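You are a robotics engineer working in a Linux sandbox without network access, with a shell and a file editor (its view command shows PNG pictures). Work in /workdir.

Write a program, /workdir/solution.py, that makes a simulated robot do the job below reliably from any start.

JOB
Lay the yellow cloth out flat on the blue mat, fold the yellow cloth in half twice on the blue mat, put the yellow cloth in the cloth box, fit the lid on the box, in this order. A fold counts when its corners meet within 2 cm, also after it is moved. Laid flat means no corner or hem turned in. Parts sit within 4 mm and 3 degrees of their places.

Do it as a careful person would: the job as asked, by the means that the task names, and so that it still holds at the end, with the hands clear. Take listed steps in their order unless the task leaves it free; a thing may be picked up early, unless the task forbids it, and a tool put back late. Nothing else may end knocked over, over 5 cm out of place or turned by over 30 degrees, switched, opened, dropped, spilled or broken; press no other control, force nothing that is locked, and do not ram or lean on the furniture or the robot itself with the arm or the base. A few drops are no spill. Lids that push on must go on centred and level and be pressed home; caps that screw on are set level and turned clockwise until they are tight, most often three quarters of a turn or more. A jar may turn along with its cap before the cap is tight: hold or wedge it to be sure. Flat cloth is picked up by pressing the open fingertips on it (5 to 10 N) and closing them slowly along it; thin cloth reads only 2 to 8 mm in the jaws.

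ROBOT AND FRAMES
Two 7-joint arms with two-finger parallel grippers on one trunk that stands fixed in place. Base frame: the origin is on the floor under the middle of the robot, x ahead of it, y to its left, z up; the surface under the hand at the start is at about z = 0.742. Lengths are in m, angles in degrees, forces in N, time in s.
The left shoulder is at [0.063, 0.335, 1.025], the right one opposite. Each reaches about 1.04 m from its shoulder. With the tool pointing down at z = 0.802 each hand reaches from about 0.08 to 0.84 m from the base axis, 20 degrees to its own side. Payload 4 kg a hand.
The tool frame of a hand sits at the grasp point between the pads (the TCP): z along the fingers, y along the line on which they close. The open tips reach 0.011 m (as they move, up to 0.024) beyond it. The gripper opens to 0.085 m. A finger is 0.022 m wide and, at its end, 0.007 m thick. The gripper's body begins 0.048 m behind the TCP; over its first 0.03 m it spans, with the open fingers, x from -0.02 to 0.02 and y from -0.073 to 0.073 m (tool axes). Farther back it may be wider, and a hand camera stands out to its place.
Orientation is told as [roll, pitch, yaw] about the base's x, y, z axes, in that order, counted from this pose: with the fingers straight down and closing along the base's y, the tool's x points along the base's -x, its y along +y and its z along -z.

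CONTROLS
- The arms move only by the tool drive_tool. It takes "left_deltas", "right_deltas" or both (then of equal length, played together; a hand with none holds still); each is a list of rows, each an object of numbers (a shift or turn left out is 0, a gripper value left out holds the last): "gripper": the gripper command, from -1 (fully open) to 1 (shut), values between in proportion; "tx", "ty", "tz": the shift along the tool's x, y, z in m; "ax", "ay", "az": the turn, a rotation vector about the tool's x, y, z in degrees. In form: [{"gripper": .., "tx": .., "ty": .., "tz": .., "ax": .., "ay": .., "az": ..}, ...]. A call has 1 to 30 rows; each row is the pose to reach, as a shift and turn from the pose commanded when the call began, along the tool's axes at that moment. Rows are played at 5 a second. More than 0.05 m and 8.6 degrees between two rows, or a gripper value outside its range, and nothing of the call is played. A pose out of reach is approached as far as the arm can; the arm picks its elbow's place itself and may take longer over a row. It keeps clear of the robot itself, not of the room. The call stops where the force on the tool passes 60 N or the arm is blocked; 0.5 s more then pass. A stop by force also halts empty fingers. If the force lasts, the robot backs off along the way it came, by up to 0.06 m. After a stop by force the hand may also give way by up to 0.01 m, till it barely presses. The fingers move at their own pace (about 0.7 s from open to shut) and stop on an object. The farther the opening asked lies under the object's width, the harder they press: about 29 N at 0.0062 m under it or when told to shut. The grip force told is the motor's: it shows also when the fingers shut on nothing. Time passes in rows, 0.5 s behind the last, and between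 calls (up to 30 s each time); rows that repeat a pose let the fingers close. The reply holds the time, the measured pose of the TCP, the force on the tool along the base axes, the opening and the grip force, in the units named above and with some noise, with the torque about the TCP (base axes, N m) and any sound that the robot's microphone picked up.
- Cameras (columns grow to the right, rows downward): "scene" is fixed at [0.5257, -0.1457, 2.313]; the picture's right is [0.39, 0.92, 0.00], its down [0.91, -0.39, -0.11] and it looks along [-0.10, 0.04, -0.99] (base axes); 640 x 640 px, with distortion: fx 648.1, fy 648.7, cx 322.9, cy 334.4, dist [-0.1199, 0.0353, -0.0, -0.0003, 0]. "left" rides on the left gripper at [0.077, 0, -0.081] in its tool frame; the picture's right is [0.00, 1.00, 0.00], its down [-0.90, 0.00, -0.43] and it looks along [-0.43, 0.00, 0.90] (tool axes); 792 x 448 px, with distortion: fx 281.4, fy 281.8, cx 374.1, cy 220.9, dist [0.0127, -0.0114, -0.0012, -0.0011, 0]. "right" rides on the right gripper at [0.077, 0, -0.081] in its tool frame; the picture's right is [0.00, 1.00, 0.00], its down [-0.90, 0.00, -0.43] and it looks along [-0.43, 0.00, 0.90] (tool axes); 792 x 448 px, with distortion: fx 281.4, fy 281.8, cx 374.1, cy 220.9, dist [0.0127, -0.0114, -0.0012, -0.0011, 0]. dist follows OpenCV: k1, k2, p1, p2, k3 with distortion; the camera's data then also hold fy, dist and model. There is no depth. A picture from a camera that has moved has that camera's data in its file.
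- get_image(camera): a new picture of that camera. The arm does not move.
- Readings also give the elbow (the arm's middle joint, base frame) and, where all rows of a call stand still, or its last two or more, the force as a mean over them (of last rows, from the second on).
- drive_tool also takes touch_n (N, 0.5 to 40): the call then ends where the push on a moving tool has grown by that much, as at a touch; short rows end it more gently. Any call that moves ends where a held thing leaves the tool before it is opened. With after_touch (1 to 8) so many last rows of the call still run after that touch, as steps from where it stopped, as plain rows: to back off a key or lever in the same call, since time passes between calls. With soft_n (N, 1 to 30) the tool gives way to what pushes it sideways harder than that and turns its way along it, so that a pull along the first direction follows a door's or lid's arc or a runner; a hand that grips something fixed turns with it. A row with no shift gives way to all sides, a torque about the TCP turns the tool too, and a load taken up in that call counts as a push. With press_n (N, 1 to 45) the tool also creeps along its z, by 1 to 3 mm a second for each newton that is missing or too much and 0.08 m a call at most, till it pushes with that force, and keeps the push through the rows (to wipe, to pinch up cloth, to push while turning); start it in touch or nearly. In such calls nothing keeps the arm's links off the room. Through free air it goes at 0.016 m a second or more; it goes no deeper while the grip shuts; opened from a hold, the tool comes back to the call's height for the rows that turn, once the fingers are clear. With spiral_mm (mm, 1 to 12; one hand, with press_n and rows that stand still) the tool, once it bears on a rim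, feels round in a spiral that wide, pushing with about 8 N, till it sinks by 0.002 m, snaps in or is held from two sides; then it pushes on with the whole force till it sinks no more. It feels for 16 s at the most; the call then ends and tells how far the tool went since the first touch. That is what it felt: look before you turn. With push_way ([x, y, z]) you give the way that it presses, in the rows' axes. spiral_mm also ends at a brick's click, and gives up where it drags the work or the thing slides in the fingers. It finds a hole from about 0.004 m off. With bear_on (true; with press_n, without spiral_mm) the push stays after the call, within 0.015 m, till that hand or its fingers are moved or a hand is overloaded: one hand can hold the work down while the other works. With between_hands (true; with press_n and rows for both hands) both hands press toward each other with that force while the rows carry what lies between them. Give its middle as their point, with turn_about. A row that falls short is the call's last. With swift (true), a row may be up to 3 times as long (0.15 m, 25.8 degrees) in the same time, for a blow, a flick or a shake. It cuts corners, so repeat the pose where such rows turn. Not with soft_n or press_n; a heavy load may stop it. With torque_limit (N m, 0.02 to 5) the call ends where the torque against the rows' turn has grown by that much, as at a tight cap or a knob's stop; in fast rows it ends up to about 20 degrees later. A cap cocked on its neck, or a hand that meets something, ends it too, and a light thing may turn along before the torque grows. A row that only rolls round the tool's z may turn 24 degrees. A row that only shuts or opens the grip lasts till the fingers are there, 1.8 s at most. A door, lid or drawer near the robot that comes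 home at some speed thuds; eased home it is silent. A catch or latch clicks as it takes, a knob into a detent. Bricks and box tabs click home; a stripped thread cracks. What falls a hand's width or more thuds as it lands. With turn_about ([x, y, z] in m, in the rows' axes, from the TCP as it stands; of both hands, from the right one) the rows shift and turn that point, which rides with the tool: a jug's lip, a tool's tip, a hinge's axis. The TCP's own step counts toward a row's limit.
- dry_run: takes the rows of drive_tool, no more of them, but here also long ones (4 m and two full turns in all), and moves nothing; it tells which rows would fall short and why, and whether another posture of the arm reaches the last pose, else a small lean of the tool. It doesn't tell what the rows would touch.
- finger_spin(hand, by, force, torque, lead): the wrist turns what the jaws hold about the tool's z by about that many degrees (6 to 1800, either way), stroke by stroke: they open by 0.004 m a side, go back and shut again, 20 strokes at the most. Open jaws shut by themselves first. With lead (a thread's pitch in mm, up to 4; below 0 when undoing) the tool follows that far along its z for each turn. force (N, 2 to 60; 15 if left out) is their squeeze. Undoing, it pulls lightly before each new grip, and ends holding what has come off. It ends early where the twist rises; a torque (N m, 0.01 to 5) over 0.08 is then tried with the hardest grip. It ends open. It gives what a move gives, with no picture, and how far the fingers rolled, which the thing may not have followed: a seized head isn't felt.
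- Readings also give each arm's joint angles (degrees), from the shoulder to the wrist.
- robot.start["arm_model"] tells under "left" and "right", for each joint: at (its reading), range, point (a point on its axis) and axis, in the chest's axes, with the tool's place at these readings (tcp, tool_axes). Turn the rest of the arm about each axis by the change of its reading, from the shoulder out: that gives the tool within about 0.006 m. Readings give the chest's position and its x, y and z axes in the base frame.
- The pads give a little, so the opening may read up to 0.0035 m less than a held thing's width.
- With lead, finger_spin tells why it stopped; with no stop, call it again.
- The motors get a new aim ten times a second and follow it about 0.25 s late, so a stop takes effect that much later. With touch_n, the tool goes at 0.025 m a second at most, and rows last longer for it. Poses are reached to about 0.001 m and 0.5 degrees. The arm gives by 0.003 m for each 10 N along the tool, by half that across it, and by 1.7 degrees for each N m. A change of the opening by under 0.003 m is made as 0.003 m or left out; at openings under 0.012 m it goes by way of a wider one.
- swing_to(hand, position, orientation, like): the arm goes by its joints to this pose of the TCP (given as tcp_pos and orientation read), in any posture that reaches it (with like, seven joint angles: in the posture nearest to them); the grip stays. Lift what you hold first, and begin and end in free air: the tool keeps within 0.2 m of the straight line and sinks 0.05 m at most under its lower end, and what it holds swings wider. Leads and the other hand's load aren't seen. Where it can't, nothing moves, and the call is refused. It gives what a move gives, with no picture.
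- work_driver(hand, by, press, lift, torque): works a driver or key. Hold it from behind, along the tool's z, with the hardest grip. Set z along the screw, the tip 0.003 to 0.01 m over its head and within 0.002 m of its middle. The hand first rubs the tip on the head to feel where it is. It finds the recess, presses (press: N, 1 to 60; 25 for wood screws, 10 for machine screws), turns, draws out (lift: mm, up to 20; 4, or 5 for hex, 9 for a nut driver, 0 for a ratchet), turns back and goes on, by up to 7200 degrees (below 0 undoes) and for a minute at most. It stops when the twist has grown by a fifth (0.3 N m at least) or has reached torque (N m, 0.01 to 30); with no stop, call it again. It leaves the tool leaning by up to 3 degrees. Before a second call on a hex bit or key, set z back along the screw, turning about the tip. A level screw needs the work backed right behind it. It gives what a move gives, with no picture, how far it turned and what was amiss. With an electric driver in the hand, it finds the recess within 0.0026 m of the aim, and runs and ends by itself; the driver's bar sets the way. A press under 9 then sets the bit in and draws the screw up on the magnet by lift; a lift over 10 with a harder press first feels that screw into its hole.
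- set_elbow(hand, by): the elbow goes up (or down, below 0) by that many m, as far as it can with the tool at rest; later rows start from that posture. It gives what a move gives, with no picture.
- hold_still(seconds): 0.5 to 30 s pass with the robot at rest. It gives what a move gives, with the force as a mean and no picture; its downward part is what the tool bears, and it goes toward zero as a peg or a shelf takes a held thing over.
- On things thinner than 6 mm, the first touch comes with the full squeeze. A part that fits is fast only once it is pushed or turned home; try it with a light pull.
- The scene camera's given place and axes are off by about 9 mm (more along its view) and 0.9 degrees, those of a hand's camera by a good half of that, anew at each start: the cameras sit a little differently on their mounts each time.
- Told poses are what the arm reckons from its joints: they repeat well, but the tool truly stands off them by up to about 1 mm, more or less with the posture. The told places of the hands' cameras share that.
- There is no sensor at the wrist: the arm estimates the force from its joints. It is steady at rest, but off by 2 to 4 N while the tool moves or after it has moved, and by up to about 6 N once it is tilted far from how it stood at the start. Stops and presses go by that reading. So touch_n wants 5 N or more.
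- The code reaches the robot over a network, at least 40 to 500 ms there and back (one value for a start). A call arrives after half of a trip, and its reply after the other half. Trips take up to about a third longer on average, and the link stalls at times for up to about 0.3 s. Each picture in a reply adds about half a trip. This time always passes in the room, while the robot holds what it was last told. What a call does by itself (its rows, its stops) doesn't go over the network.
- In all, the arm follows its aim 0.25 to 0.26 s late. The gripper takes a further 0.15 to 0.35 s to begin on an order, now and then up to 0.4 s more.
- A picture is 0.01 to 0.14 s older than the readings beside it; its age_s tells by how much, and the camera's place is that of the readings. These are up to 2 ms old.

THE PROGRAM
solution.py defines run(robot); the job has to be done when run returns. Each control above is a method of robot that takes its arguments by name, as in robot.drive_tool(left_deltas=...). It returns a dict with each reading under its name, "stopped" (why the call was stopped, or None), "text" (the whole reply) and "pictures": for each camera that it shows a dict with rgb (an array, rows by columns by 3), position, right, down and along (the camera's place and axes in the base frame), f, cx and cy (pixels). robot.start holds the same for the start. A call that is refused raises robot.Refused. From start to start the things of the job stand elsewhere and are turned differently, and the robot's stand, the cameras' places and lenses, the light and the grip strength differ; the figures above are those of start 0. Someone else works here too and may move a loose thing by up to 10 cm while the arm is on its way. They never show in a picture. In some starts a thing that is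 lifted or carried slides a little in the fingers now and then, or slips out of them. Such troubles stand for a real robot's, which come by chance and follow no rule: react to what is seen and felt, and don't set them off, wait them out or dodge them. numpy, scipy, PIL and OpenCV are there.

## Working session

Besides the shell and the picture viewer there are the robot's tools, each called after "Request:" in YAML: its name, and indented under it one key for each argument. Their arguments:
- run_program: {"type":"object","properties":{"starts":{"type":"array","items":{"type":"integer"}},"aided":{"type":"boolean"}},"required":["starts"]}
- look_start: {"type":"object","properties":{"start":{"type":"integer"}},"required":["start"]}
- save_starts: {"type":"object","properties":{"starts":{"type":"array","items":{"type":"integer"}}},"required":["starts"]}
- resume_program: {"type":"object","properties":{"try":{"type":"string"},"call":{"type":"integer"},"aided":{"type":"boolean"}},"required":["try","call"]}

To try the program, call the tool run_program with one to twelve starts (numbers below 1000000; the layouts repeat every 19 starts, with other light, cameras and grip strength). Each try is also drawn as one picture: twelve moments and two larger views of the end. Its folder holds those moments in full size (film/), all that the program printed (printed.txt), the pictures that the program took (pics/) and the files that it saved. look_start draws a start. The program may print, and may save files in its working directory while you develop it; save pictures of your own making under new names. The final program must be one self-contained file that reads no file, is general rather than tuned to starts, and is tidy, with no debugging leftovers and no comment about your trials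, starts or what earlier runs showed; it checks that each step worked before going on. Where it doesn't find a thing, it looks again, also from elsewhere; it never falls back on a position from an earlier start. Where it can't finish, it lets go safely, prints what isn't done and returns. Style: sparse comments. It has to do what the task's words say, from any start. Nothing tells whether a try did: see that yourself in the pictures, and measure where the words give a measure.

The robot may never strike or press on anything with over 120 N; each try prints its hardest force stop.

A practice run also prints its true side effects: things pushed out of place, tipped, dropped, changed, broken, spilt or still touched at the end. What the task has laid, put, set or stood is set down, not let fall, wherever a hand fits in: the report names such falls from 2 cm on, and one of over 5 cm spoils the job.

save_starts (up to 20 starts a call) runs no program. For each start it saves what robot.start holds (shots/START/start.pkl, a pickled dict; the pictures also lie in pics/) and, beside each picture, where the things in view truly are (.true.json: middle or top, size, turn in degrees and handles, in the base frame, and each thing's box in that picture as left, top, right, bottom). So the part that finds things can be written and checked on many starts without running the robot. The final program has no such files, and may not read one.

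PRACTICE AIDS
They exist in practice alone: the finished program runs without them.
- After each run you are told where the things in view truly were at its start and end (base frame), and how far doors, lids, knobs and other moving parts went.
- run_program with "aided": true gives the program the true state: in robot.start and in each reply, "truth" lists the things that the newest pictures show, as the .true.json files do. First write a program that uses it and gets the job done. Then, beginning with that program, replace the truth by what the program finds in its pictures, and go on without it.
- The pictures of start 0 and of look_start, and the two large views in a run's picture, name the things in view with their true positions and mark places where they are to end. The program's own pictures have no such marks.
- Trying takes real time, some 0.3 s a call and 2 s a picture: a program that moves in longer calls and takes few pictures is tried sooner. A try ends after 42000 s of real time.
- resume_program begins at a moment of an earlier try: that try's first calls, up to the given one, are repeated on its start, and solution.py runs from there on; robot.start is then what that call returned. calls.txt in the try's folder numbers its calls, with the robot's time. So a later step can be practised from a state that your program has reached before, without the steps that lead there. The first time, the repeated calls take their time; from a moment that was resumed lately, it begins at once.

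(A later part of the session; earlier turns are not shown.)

```bash
cd /workdir && ls src dev runs | head -100 && wc -l src/*.py && cat src/a_base.py
```

```text
dev:
arm.py
e1.py
e2.py
e3.py
e4.py
e5.py
e6.py
geo.py
lg.sh
lib0.py
maps.py
mont.py
sm.sh
x1.py
x2.py

runs:
002_start1
003_start1
003_start11
003_start4
004_start1
004_start11
004_start4
005_start11
006_start11
007_start11
008_start11
009_start0
009_start1
009_start10
009_start11
009_start2
009_start3
009_start4
009_start5
009_start6
009_start7
009_start8
009_start9
010_start0
010_start3
010_start9
011_start2
011_start7
011_start9
012_start1
012_start12
012_start2
012_start5
012_start7
012_start9
013_start1

src:
a_base.py
b_shape.py
c_job.py
dbg.py
  443 src/a_base.py
   55 src/b_shape.py
  411 src/c_job.py
   71 src/dbg.py
  980 total
"""Lay the cloth flat, fold it twice, put it in its box and fit the lid.

Places are in the mat's frame: origin at its middle, x away from the robot, y to the left,
z the height over the mat. A hand's place is that of its closed fingertips.
"""
import re

import cv2
import numpy as np
from scipy.optimize import least_squares
from scipy.spatial.transform import Rotation

HANDS = ("left", "right")
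SIDE = {"left": 1, "right": -1}
OTHER = {"left": "right", "right": "left"}

TABLE_Z = 0.742
MAT = (0.487, 1.02)
CLOTH = 0.35
BOX, BOX_HEIGHT = 0.25, 0.045
LID, LID_HEIGHT = 0.254, 0.010

TIP = 0.025
WRIST = 0.335
UPPER_ARM, FOREARM = 0.421, 0.314
OPEN = 0.085
DOWN = np.diag([-1.0, 1.0, -1.0])


class Trouble(Exception):
    """A step did not work; it may be tried again."""


def heading(degrees):
    return np.array([np.cos(np.radians(degrees)), np.sin(np.radians(degrees))])


def bearing(v):
    return np.degrees(np.arctan2(v[1], v[0]))


def norm(v):
    return np.linalg.norm(v, axis=-1)


def unit(v):
    return v / np.maximum(norm(v), 1e-9)[..., None]


def across(v):
    return np.stack([-v[..., 1], v[..., 0]], -1)


def wrap(angle, period):
    return (angle + period / 2) % period - period / 2


def turn_z(degrees):
    return Rotation.from_euler("z", degrees, degrees=True).as_matrix()


def at_height(xy, z):
    xy = np.asarray(xy, float)
    return np.concatenate([xy, np.broadcast_to(np.asarray(z, float)[..., None], xy.shape[:-1] + (1,))], -1)


class Frame:
    """The mat's frame within the base frame."""

    def __init__(self):
        self.origin, self.axes = np.array([0.0, 0.0, TABLE_Z]), np.eye(3)

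    def shift(self, centre, yaw):
        self.origin, self.axes = self.to_base(at_height(centre, 0)), self.axes @ turn_z(yaw)

    def to_base(self, points):
        return self.origin + np.asarray(points) @ self.axes.T

    def from_base(self, points):
        return (np.asarray(points) - self.origin) @ self.axes


# ---------------------------------------------------------------- moving

def spot(xy=None, z=None, yaw=None, grip=None, tilt=None):
    """A waypoint; what is left out stays. tilt: degrees that the wrist leans toward x and y."""
    nan = np.nan
    return np.array([*((nan, nan) if xy is None else xy[:2]), nan if z is None else z, nan if yaw is None else yaw,
                     *((nan, nan) if tilt is None else tilt), nan if grip is None else grip], float)


def finger_shortfall(width):
    """How much less far the tips reach at this opening than when shut."""
    return np.interp(width, [0, 0.02, 0.03, 0.04, 0.06, OPEN], [0, 0.0002, 0.0007, 0.0016, 0.005, 0.013])


class Arms:
    def __init__(self, robot, frame):
        self.robot, self.frame, self.reply = robot, frame, robot.start
        chest = np.array(robot.start["chest position"])
        self.shoulder = {h: chest + robot.start["arm_model"][h]["point"][1] for h in HANDS}
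        self.aim, self.at = {}, {}
        self.adopt()

    def measured(self, hand):
        turn = Rotation.from_euler("xyz", self.reply[hand + "_orientation"], degrees=True).as_matrix()
        return np.array(self.reply[hand + "_tcp_pos"], float), turn @ DOWN

    def tip(self, hand):
        position, axes = self.measured(hand)
        return self.frame.from_base(position + TIP * axes[:, 2])

    def width(self, hand):
        return self.reply[hand + "_grip_width"]

    def force(self, hand):
        return np.array(self.reply[hand + "_force"]) @ self.frame.axes

    def adopt(self, hands=HANDS):
        """Take the measured poses as the commanded ones."""
        for h in hands:
            self.aim[h] = self.measured(h)
            turn = self.frame.axes.T @ self.aim[h][1] @ DOWN
            lean = np.degrees(np.arccos(np.clip(turn[2, 2], -1, 1))) * unit(turn[:2, 2])
            yaw = bearing((self.leaning(lean).T @ turn)[:, 0])
            near, grip = (self.at[h][3], self.at[h][6]) if h in self.at else (0.0, self.width(h))
            self.at[h] = spot(self.tip(h), self.tip(h)[2], near + wrap(yaw - near, 360), grip, lean)

    @staticmethod
    def leaning(tilt):
        return Rotation.from_rotvec([-tilt[1], tilt[0], 0], degrees=True).as_matrix()

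    def reaches(self, hand, tip, axes):
        arm = tip - WRIST * axes[:, 2] - self.shoulder[hand]
        length = norm(arm)
        if length > 0.72:
            return False
        at_wrist = np.arccos(np.clip((length ** 2 + FOREARM ** 2 - UPPER_ARM ** 2) / (2 * length * FOREARM), -1, 1))
        return np.degrees(np.arccos(arm @ axes[:, 2] / length) - at_wrist) < 102

    def solve(self, hand, s):
        """The TCP's pose for a waypoint, leaning toward the shoulder as far as the reach needs."""
        tip = self.frame.to_base(s[:3])
        home = unit(self.frame.from_base(self.shoulder[hand])[:2] - s[:2])

        def axes(lean):
            return self.frame.axes @ self.leaning(s[4:6] + lean * home) @ turn_z(s[3]) @ DOWN

        low, high = 0.0, 0.0 if self.reaches(hand, tip, axes(0)) else 70.0
        while high - low > 0.1:
            middle = (low + high) / 2
            low, high = (low, middle) if self.reaches(hand, tip, axes(middle)) else (middle, high)
        return tip - TIP * axes(high)[:, 2], axes(high)

    def level_tilt(self, hand, xy, yaw):
        """The least lean that reaches xy and keeps both fingertips on the mat, or None."""
        tip = self.frame.to_base(at_height(xy, 0))
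        for lean in sorted(range(-16, 17, 2), key=abs):
            tilt = lean * heading(yaw)
            if self.reaches(hand, tip, self.frame.axes @ self.leaning(tilt * 0.9) @ turn_z(yaw) @ DOWN):
                return tilt
        return None

    def move(self, paths, step=0.045, **options):
        """Lead hands through their waypoints together. Returns whether a touch ended the move."""
        paths = {h: [p] if isinstance(p, np.ndarray) else list(p) for h, p in paths.items()}
        track = {h: [self.at[h]] for h in paths}
        for k in range(max(len(p) for p in paths.values())):
            ends = {h: p[min(k, len(p) - 1)] for h, p in paths.items()}
            ends = {h: np.where(np.isnan(e), track[h][-1], e) for h, e in ends.items()}
            count = max(self.row_count(h, track[h][-1], ends[h], step) for h in paths)
            for h in paths:
                track[h] += list(np.linspace(track[h][-1], ends[h], count + 1)[1:])
        total = len(next(iter(track.values())))
        for first in range(1, total, 30):
            stopped = self.play({h: t[first:first + 30] for h, t in track.items()}, options)
            if stopped and "touch_n" in options and "as was asked" in stopped:
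                return True
            if stopped and "left the tool" in stopped and any(h in stopped and self.at[h][6] > 0.04 for h in paths):
                return self.move({h: t[first + int(re.search(r"row (\d+)", stopped)[1]) - 1:] for h, t in track.items()}, step, **options)
            if stopped:
                raise Trouble(stopped)
        return False

    def row_count(self, hand, a, b, step):
        count = max(1, int(np.ceil(max(norm(b[:3] - a[:3]) / step, norm(b[3:6] - a[3:6]) / 7.5) - 1e-6)))
        while count < 200:
            poses = [self.solve(hand, s) for s in np.linspace(a, b, count + 1)]
            if all(norm(q[0] - p[0]) < 0.047 and np.trace(p[1].T @ q[1]) > 1 + 2 * np.cos(np.radians(7.8))
                   for p, q in zip(poses, poses[1:])):
                break
            count += 1 + count // 8
        return count

    def play(self, track, options):
        """Drive the rows of one call. Returns why it stopped, or None."""
        rows, ends = {}, {}
        for h, spots in track.items():
            position, axes = self.aim[h]
            rows[h + "_deltas"] = []
            for s in spots:
                ends[h] = self.solve(h, s)
                delta = [*(axes.T @ (ends[h][0] - position)),
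                         *Rotation.from_matrix(axes.T @ ends[h][1]).as_rotvec(degrees=True),
                         np.clip(1 - 2 * s[6] / OPEN, -1, 1)]
                rows[h + "_deltas"].append(dict(zip(("tx", "ty", "tz", "ax", "ay", "az", "gripper"), map(float, delta))))
        self.reply = self.robot.drive_tool(**rows, **options)
        stopped = self.reply["stopped"]
        for h, spots in track.items():
            self.aim[h], self.at[h] = ends[h], spots[-1].copy()
        dbg_move(self, track, options)  #DBG
        short = [h for h in track if norm(self.measured(h)[0] - ends[h][0]) > 0.015]
        if stopped or short:
            self.adopt(track)
            return stopped or f"the {short[0]} hand fell short"
        for h in track:
            if self.at[h][2] > 0.04 and norm(self.force(h)) < 5 and norm(self.measured(h)[0] - ends[h][0]) > 0.0015:
                self.aim[h] = (self.measured(h)[0], ends[h][1])
        return None

    def wait(self, seconds):
        self.reply = self.robot.hold_still(seconds=seconds)

    def swing_home(self, hand):
        """Bring the arm into a posture with its elbow out and room to turn the wrist."""
        side = SIDE[hand]
        position = self.shoulder[hand] + [0.32, -0.02 * side, 0.04]
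        self.reply = self.robot.swing_to(hand=hand, position=[float(v) for v in position],
                                         orientation=[0, 0, 30 * side], like=[-38, 14, -50, 98, 11, 73, 130])
        self.at[hand][3] = 30 * side
        self.adopt([hand])


# ---------------------------------------------------------------- seeing

def yellowness(rgb):
    return (np.minimum(rgb[..., 0], rgb[..., 1]) - rgb[..., 2]) / (rgb.sum(-1) + 45)


def blueness(rgb):
    return np.minimum(rgb[..., 2] - rgb[..., 0], 2.5 * (rgb[..., 2] - rgb[..., 1])) / (rgb.sum(-1) + 45)


def greenness(rgb):
    return (rgb[..., 1] - np.maximum(rgb[..., 0], rgb[..., 2])) / (rgb.sum(-1) + 45)


def paleness(rgb):
    return rgb.min(-1) / (rgb.max(-1) + 40)


class View:
    """A picture with its camera. mount: the camera's error (shift, turn), in its own axes."""

    def __init__(self, picture, frame, mount, hand=None):
        self.rgb = np.asarray(picture["rgb"], np.float32)
        self.frame, self.mount, self.hand = frame, mount, hand
        self.told = np.array(picture["position"]), np.array([picture[k] for k in ("right", "down", "along")])
        self.focal = np.array([picture["f"], picture.get("fy", picture["f"])])
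        self.centre = np.array([picture["cx"], picture["cy"]])
        self.dist = np.array(picture.get("dist", np.zeros(5)), float)
        self.clear = np.ones(self.rgb.shape[:2], np.float32)
        if hand:
            self.mask_fingers()

    def mask_fingers(self):
        rgb = cv2.blur(self.rgb, (3, 3))
        dark = (rgb.max(-1) < 125) & (blueness(rgb) < 0.1) & (yellowness(rgb) < 0.12) & (greenness(rgb) < 0.1)
        dark[:int(self.centre[1] + 0.1 * self.focal[1])] = False
        self.clear[cv2.dilate(cv2.morphologyEx(dark.astype(np.uint8), cv2.MORPH_OPEN, np.ones((7, 7))), np.ones((7, 7))) > 0] = 0

    def pose(self):
        position, axes = self.told
        return (self.frame.from_base(position + self.mount[:3] @ axes),
                Rotation.from_rotvec(self.mount[3:]).as_matrix() @ axes @ self.frame.axes)

    def project(self, points):
        position, axes = self.pose()
        c = (np.asarray(points) - position) @ axes.T
        depth = np.maximum(c[..., 2], 1e-3)
        x, y = c[..., 0] / depth, c[..., 1] / depth
        k1, k2, p1, p2, k3 = self.dist
        r2 = x * x + y * y
        gain = 1 + r2 * (k1 + r2 * (k2 + r2 * k3))
        pixels = np.stack([x * gain + 2 * p1 * x * y + p2 * (r2 + 2 * x * x),
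                           y * gain + p1 * (r2 + 2 * y * y) + 2 * p2 * x * y], -1) * self.focal + self.centre
        return np.where((r2 < 2.8)[..., None], pixels, -99.0)

    def sample(self, points):
        """Colours at a 2D array of places, and whether each is in plain sight."""
        pixels = self.project(points).astype(np.float32)
        return (cv2.remap(self.rgb, pixels, None, cv2.INTER_LINEAR, borderMode=cv2.BORDER_REPLICATE),
                cv2.remap(self.clear, pixels, None, cv2.INTER_LINEAR) > 0.99)

    def sight(self, points):
        """Lines of sight to places, in the camera's axes."""
        position, axes = self.pose()
        return (points - position) @ axes.T

    def land(self, sights, z):
        position, axes = self.pose()
        rays = sights @ axes
        return position[:2] + rays[..., :2] * ((z - position[2]) / rays[..., 2])[..., None]


class Grid:
    """Square cells on a level plane; rows run along x, columns along y."""

    def __init__(self, low, high, cell):
        self.low, self.cell = np.array(low, float), cell
        self.xy = np.stack(np.meshgrid(*[np.arange(a, b, cell) for a, b in zip(low, high)], indexing="ij"), -1)

    def place(self, row_column):
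        return self.low + np.asarray(row_column) * self.cell

    def share(self, views, test, z=0.0):
        """For each cell, the share of the views that see it in which it passes the test; NaN if unseen."""
        hits, seen = 0.0, 0.0
        for view in views:
            rgb, clear = view.sample(at_height(self.xy, z))
            hits, seen = hits + (test(rgb) & clear), seen + clear
        return np.where(seen > 0, hits / np.maximum(seen, 1), np.nan)


class Slab:
    """A level rectangle with upright sides from foot to top."""

    def __init__(self, centre, yaw, size, foot, top):
        self.centre, self.yaw, self.size = np.array(centre, float), float(yaw), np.ones(2) * size
        self.foot, self.top = foot, top

    def sides(self):
        for k in range(4):
            yield heading(self.yaw + 90 * k), self.size[k % 2] / 2, self.size[1 - k % 2] / 2

    def corners(self):
        return np.array([self.centre + out * reach + across(out) * half for out, reach, half in self.sides()])


def best_rectangle(grid, share, size, yaws, allowed=True):
    """Centre, yaw and score of the rectangle that best covers the share and ends where it ends."""
    signed = np.nan_to_num(2 * share - 1).astype(np.float32)
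    radius = int((np.hypot(*size) / 2 + 0.04) / grid.cell)
    offsets = np.stack(np.mgrid[-radius:radius + 1, -radius:radius + 1], -1) * grid.cell
    best = (None, 0.0, -1.0)
    for yaw in yaws:
        beyond = np.maximum(abs(offsets @ heading(yaw)) - size[0] / 2, abs(offsets @ heading(yaw + 90)) - size[1] / 2)
        inside, ring = (beyond < 0) & (beyond > -0.03), (beyond > 0) & (beyond < 0.03)
        kernel = (inside / inside.sum() - ring / ring.sum()) / 4 + (beyond < 0) / (beyond < 0).sum() / 2
        score = np.where(allowed, cv2.filter2D(signed, -1, kernel.astype(np.float32), borderType=cv2.BORDER_CONSTANT), -1)
        peak = np.unravel_index(np.argmax(score), score.shape)
        if score[peak] > best[2]:
            best = (grid.place(peak), yaw, float(score[peak]))
    return best


def outline_marks(views, slab, tone, step, span):
    """Where each view shows the slab's outline: (view, side, height, lines of sight)."""
    marks = []
    offsets = np.linspace(-span - 0.004, span + 0.004, int((span + 0.004) / 0.00025) + 1)
    for view in views:
        eye = view.pose()[0]
        for k, (out, reach, half) in enumerate(slab.sides()):
            z = slab.foot if (eye[:2] - slab.centre) @ out > reach else slab.top
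            line = slab.centre + out * reach + np.linspace(0.02 - half, half - 0.02, 24)[:, None] * across(out)
            rgb, clear = view.sample(at_height(line[:, None] + offsets[:, None] * out, z))
            level = tone(rgb)
            drop = level[:, :-16] - level[:, 16:]
            found = []
            for i, j in enumerate(drop.argmax(1)):
                if drop[i, j] > step and clear[i, j:j + 17].all():
                    slope = np.maximum(-np.diff(level[i, j:j + 17]), 0) ** 2
                    found.append(line[i] + out * (slope @ (offsets[j:j + 16] + 0.00025) / slope.sum()))
            if len(found) >= 4:
                marks.append((view, k, z, view.sight(at_height(found, z))))
    return marks


def outline_gaps(marks, slab):
    sides = list(slab.sides())
    return np.concatenate([(view.land(sights, z) - slab.centre) @ sides[k][0] - sides[k][1] for view, k, z, sights in marks])


def fit_slabs(jobs, mounts=()):
    """Fit slabs to their outlines, and with them the given camera mounts.

    jobs: (slab, views, tone, step). Returns for each the share of its marks that lie on the outline."""
    slabs = [job[0] for job in jobs]
    sizes = [s.size.copy() for s in slabs]
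    quality = [0.0] * len(jobs)
    for span in (0.02, 0.008, 0.004):
        marks = [outline_marks(views, slab, tone, step, span) for slab, views, tone, step in jobs]
        if any(len({m[1] for m in found}) < 3 for found in marks):
            return [0.0] * len(jobs)

        def residuals(v):
            priors = []
            for i, slab in enumerate(slabs):
                slab.centre, slab.yaw, slab.size = v[4 * i:4 * i + 2] / 1000, v[4 * i + 2], sizes[i] + v[4 * i + 3] / 1000
                priors.append(v[4 * i + 3])
            for i, mount in enumerate(mounts):
                mount[:] = v[4 * len(slabs) + 6 * i:][:6] / 1000
                priors += list(mount / ([0.005] * 3 + [0.01] * 3))
            return np.concatenate([outline_gaps(m, s) / 0.001 for m, s in zip(marks, slabs)] + [priors])

        start = np.concatenate([[*s.centre * 1000, s.yaw, 0] for s in slabs] + [m * 1000 for m in mounts])
        residuals(least_squares(residuals, start, loss="soft_l1" if span > 0.01 else "cauchy", max_nfev=40).x)
        quality = [float(np.mean(abs(outline_gaps(m, s)) < 0.002)) * min(1.0, sum(len(x[3]) for x in m) / 50)
                   for m, s in zip(marks, slabs)]
    return quality


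def whiteness(rgb):
    return rgb.min(-1) / 255


def is_pale(rgb):
    return paleness(rgb) > 0.55


def locate_mat(views):
    grid = Grid((0.0, -0.9), (1.15, 0.9), 0.008)
    centre, yaw, score = best_rectangle(grid, grid.share(views, lambda c: blueness(c) > 0.1), MAT, range(-20, 21))
    return Slab(centre, yaw, MAT, 0, 0) if score > 0.1 else None


def locate_lid(views):
    grid = Grid((-0.36, -0.66), (0.36, 0.7), 0.005)
    green = np.nan_to_num(grid.share(views, lambda c: greenness(c) > 0.1, 0.025)) > 0.45
    centre, yaw, score = best_rectangle(grid, grid.share(views, is_pale, LID_HEIGHT), (LID, LID), range(-45, 45, 3),
                                        cv2.dilate(green.astype(np.uint8), np.ones((7, 7))) > 0)
    return Slab(centre, yaw, LID, LID_HEIGHT, LID_HEIGHT) if score > 0.5 else None


def locate_box(views, lid):
    grid = Grid((-0.36, -0.66), (0.36, 0.66), 0.005)
    allowed = (abs(grid.xy[..., 0]) < 0.2) & (abs(grid.xy[..., 1]) < 0.5) & (norm(grid.xy - lid.centre) > 0.18)
    share = grid.share(views, lambda c: is_pale(c) | (yellowness(c) > 0.12), BOX_HEIGHT * 0.7)
    pale = np.nan_to_num(grid.share(views, is_pale, BOX_HEIGHT * 0.7))
    allowed &= cv2.blur(pale, (48, 48)) > 0.3
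    centre, yaw, score = best_rectangle(grid, share, (BOX, BOX), range(-45, 45, 3), allowed)
    return Slab(centre, yaw, BOX, 0.002, BOX_HEIGHT) if score > 0.45 else None
```

```bash
cd /workdir && cat src/b_shape.py src/dbg.py build.py dev/x1.py
```

```text
def is_yellow(rgb):
    return yellowness(rgb) > 0.08


class Corner:
    """A tip of the outline: its place, the way into the cloth, and how square it is."""

    def __init__(self, xy, inward, score):
        self.xy, self.inward, self.score = xy, inward, score


class Shape:
    """The cloth's outline on the mat."""

    def __init__(self, views, z=0.002):
        self.views = views
        self.grid = Grid((-MAT[0] / 2 - 0.004, -0.56), (0.28, 0.52), 0.002)
        share = self.grid.share(views, is_yellow, z)
        mask = cv2.morphologyEx((np.nan_to_num(share) > 0.99).astype(np.uint8), cv2.MORPH_CLOSE, np.ones((3, 3)))
        contours = cv2.findContours(mask, cv2.RETR_EXTERNAL, cv2.CHAIN_APPROX_NONE)[0]
        contour = max(contours, key=cv2.contourArea, default=None)
        if contour is None or cv2.contourArea(contour) * self.grid.cell ** 2 < 0.002:
            raise Trouble("the cloth is not in sight")
        self.mask = cv2.drawContours(np.zeros_like(mask), [contour], 0, 1, -1).astype(np.float32)
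        self.outline = self.grid.place(contour[:, 0, ::-1])
        self.cover = self.mask.sum() * self.grid.cell ** 2 / CLOTH ** 2
        self.centre = self.grid.xy[self.mask > 0].mean(0)
        self.loose = np.maximum(self.mask, np.nan_to_num(share, nan=1) > 0).astype(np.float32)

    def sample(self, layer, points):
        cells = ((points - self.grid.low) / self.grid.cell)[..., ::-1].astype(np.float32)
        return cv2.remap(layer, cells.reshape(len(cells), -1, 2), None, cv2.INTER_LINEAR).reshape(cells.shape[:-1])

    def corners(self, radius=0.06):
        """The tips of the outline, the squarest first."""
        angles = np.arange(0, 360, 4)
        fan = heading(angles).T[:, None] * np.linspace(0.012, radius, 8)[:, None]
        cover, loose = (self.sample(m, self.outline[:, None, None] + fan).mean(-1) for m in (self.mask, self.loose))
        off = abs(wrap(angles[:, None] - angles, 360))
        wedge, flanks = off < 45, (off > 45) & (off < 90)
        score = cover @ (wedge / wedge.sum(0)) - loose @ ((off > 45) / flanks.sum(0))
        best = score.max(1)
        found = []
        for i in np.argsort(-best):
            if best[i] > 0.2 and all(norm(self.outline[i] - c.xy) > 0.05 for c in found):
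                found.append(Corner(self.outline[i], unit(cover[i] @ heading(angles).T), float(best[i])))
        return found

    def hem_near(self, xy):
        """The point of the outline nearest to xy."""
        point = self.outline[np.argmin(norm(self.outline - xy))]
        around = heading(np.arange(0, 360, 10)).T
        return Corner(point, unit(self.sample(self.mask, point + 0.02 * around[None])[0] @ around), 0.0)

import time as _time, json as _json, traceback as _tb
_log = open("log.txt", "w")
_T = {}
_N = [0]
def dbg(*a):
    print(*[np.round(x, 4).tolist() if isinstance(x, (np.ndarray, float)) else x for x in a], file=_log, flush=True)
def dbg_note(reply):
    for t in reply.get("truth") or []:
        _T[t["name"] + (" top" if "top" in t and t["name"] != "blue mat" else "")] = t
def dbg_move(arms, track, options):
    r = arms.reply
    for h in track:
        dbg(f"    #{_N[0]} t={r['clock']:.1f} {h[0]}", arms.tip(h), "err %.4f" % norm(arms.measured(h)[0] - arms.aim[h][0]), "yaw %.0f" % arms.at[h][3],
            "F", np.round(arms.force(h), 1), "w", r[h + "_grip_width"], r[h + "_grasp_force"], "q", np.round(r[h + "_joint angles"]).astype(int).tolist(), (r["stopped"] or "")[:110])
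    extra = [l for l in r["text"].split("\n") if "sound" in l or "reach" in l or "heard" in l]
    if extra: dbg("    !!", extra)
def dbg_truth(frame, what="yellow cloth"):
    t = _T.get(what)
    if t is None: return None
    if what == "yellow cloth":
        k = frame.from_base(np.array(t["own_corners"]))
        dbg("  TRUE cloth", np.round(k, 3), "open", t["lies_open"], "top %.3f" % (t["top_z"] - TABLE_Z)); return k
    c = frame.from_base(np.array(t.get("centre", t.get("top"))))
    dbg("  TRUE", what, c, "yaw %.1f" % wrap(t["yaw"] - bearing(frame.axes[:, 0]), 90), "tilt", t.get("tilt")); return c
class DbgRobot:
    def __init__(self, robot):
        self._r, self.start, self.Refused = robot, robot.start, robot.Refused
        dbg_note(robot.start)
    def __getattr__(self, name):
        def call(**kw):
            _N[0] += 1
            rep = getattr(self._r, name)(**kw); dbg_note(rep); return rep
        return call
def dbg_map(name, job, views, marks=(), lines=(), low=(-0.3, -0.3), high=(0.26, 0.36)):
    g = Grid(low, high, 0.001); ims = []
    for v in views:
        rgb, clear = v.sample(at_height(g.xy, 0)); im = np.ascontiguousarray((rgb * np.where(clear, 1, 0.5)[..., None])[..., ::-1].astype(np.uint8))
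        px = lambda p: tuple(int(round(x)) for x in ((np.asarray(p)[:2] - g.low) / g.cell)[::-1])
        for l in lines: cv2.polylines(im, [np.array([px(p) for p in l])], True, (0, 0, 255), 1)
        for i, m in enumerate(marks): cv2.circle(im, px(m), 5, (0, 0, 255) if i == 0 else (255, 0, 255), 1)
        ims.append(im)
    cv2.imwrite(f"m{_N[0]:03d}_{name}.jpg", np.hstack(ims), [1, 92])
_S = {}
def dbg_state(job):
    sl = lambda x: [x.centre.tolist(), x.yaw]
    _S[_N[0]] = dict(origin=job.frame.origin.tolist(), axes=job.frame.axes.tolist(), mounts={k: v.tolist() for k, v in job.mounts.items()},
                     lid=sl(job.lid), box=sl(job.box), holds=dict(job.holds))
    _json.dump(_S, open("state.json", "w"))
def dbg_resume(robot):
    """A job as it stood in an earlier try (RESUME is put in by build.py)."""
    robot = DbgRobot(robot); _N[0] = RESUME["call"]
    start = dict(robot.start)
    if "left_tcp_pos" not in start: start = dict(robot._r.hold_still(seconds=0.5)); _N[0] += 1
    start["arm_model"] = RESUME["arm_model"]; robot.start = start
    job = Job(robot)
    job.frame.origin, job.frame.axes = np.array(RESUME["origin"]), np.array(RESUME["axes"])
    for k, v in RESUME["mounts"].items(): job.mounts[k][:] = v
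    job.lid = Slab(*RESUME.get("lid", [LID_PARK, 0]), LID, LID_HEIGHT, LID_HEIGHT)
    job.box = Slab(*RESUME.get("box", [[-0.046, -0.344], 0]), BOX, 0.002, BOX_HEIGHT)
    job.holds.update(RESUME.get("holds", {}))
    for h in HANDS:
        job.arms.at[h][3] = 130 * SIDE[h]
        if job.arms.width(h) < 0.01: job.arms.at[h][6] = 0
    job.arms.adopt()
    return job
def dbg_shape(job, shape, name, marks=None):
    cs = shape.corners(); dbg_state(job)
    dbg(f"[{_N[0]}]", name, "cover %.3f" % shape.cover, "corners", [(np.round(c.xy, 3).tolist(), round(bearing(c.inward)), round(c.score, 2)) for c in cs])
    dbg_truth(job.frame)
    dbg_map(name, job, shape.views, marks if marks is not None else [c.xy for c in cs], [shape.outline])
import sys, re, glob, json, pickle
final = '--final' in sys.argv
mains = [a for a in sys.argv[1:] if not a.startswith('--')]
parts = sorted(glob.glob('/workdir/src/[a-z]_*.py'))
if mains: parts = [p for p in parts if not p.endswith('z_run.py')] + mains
text = ''.join(open(p).read() for p in parts)
if final:
    text = ''.join(l for l in text.splitlines(True) if '#DBG' not in l)
else:
    extra = open('/workdir/src/dbg.py').read()
    for a in sys.argv:
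        if a.startswith('--resume='):
            run, call = a[9:].split(':'); call = int(call)
            st = json.load(open(f'/workdir/runs/{run}/state.json'))
            if 'origin' not in st: st = st[str(max([int(k) for k in st if int(k) <= call + 2] or [min(map(int, st))]))]
            am = pickle.load(open('/workdir/shots/%d/start.pkl' % (int(run.split('start')[1]) % 19), 'rb'))['arm_model']
            st.update(call=call, arm_model={h: {'point': [list(map(float, p)) for p in am[h]['point']]} for h in ('left', 'right')})
            extra += 'RESUME = ' + repr(st) + '\n'
    text = text.replace('\nclass Trouble(', extra + '\nclass Trouble(', 1)
compile(text, 'solution.py', 'exec')
open('/workdir/solution.py', 'w').write(text)
print(len(text.splitlines()), 'lines')

def run(robot):
    robot = DbgRobot(robot); job = Job(robot)
    try:
        job.get_ready()
        job.carry_lid("left", LID_PARK, 0)
        job.spread()
    except Exception:
        dbg(_tb.format_exc()); print(_tb.format_exc()[-60:])
```

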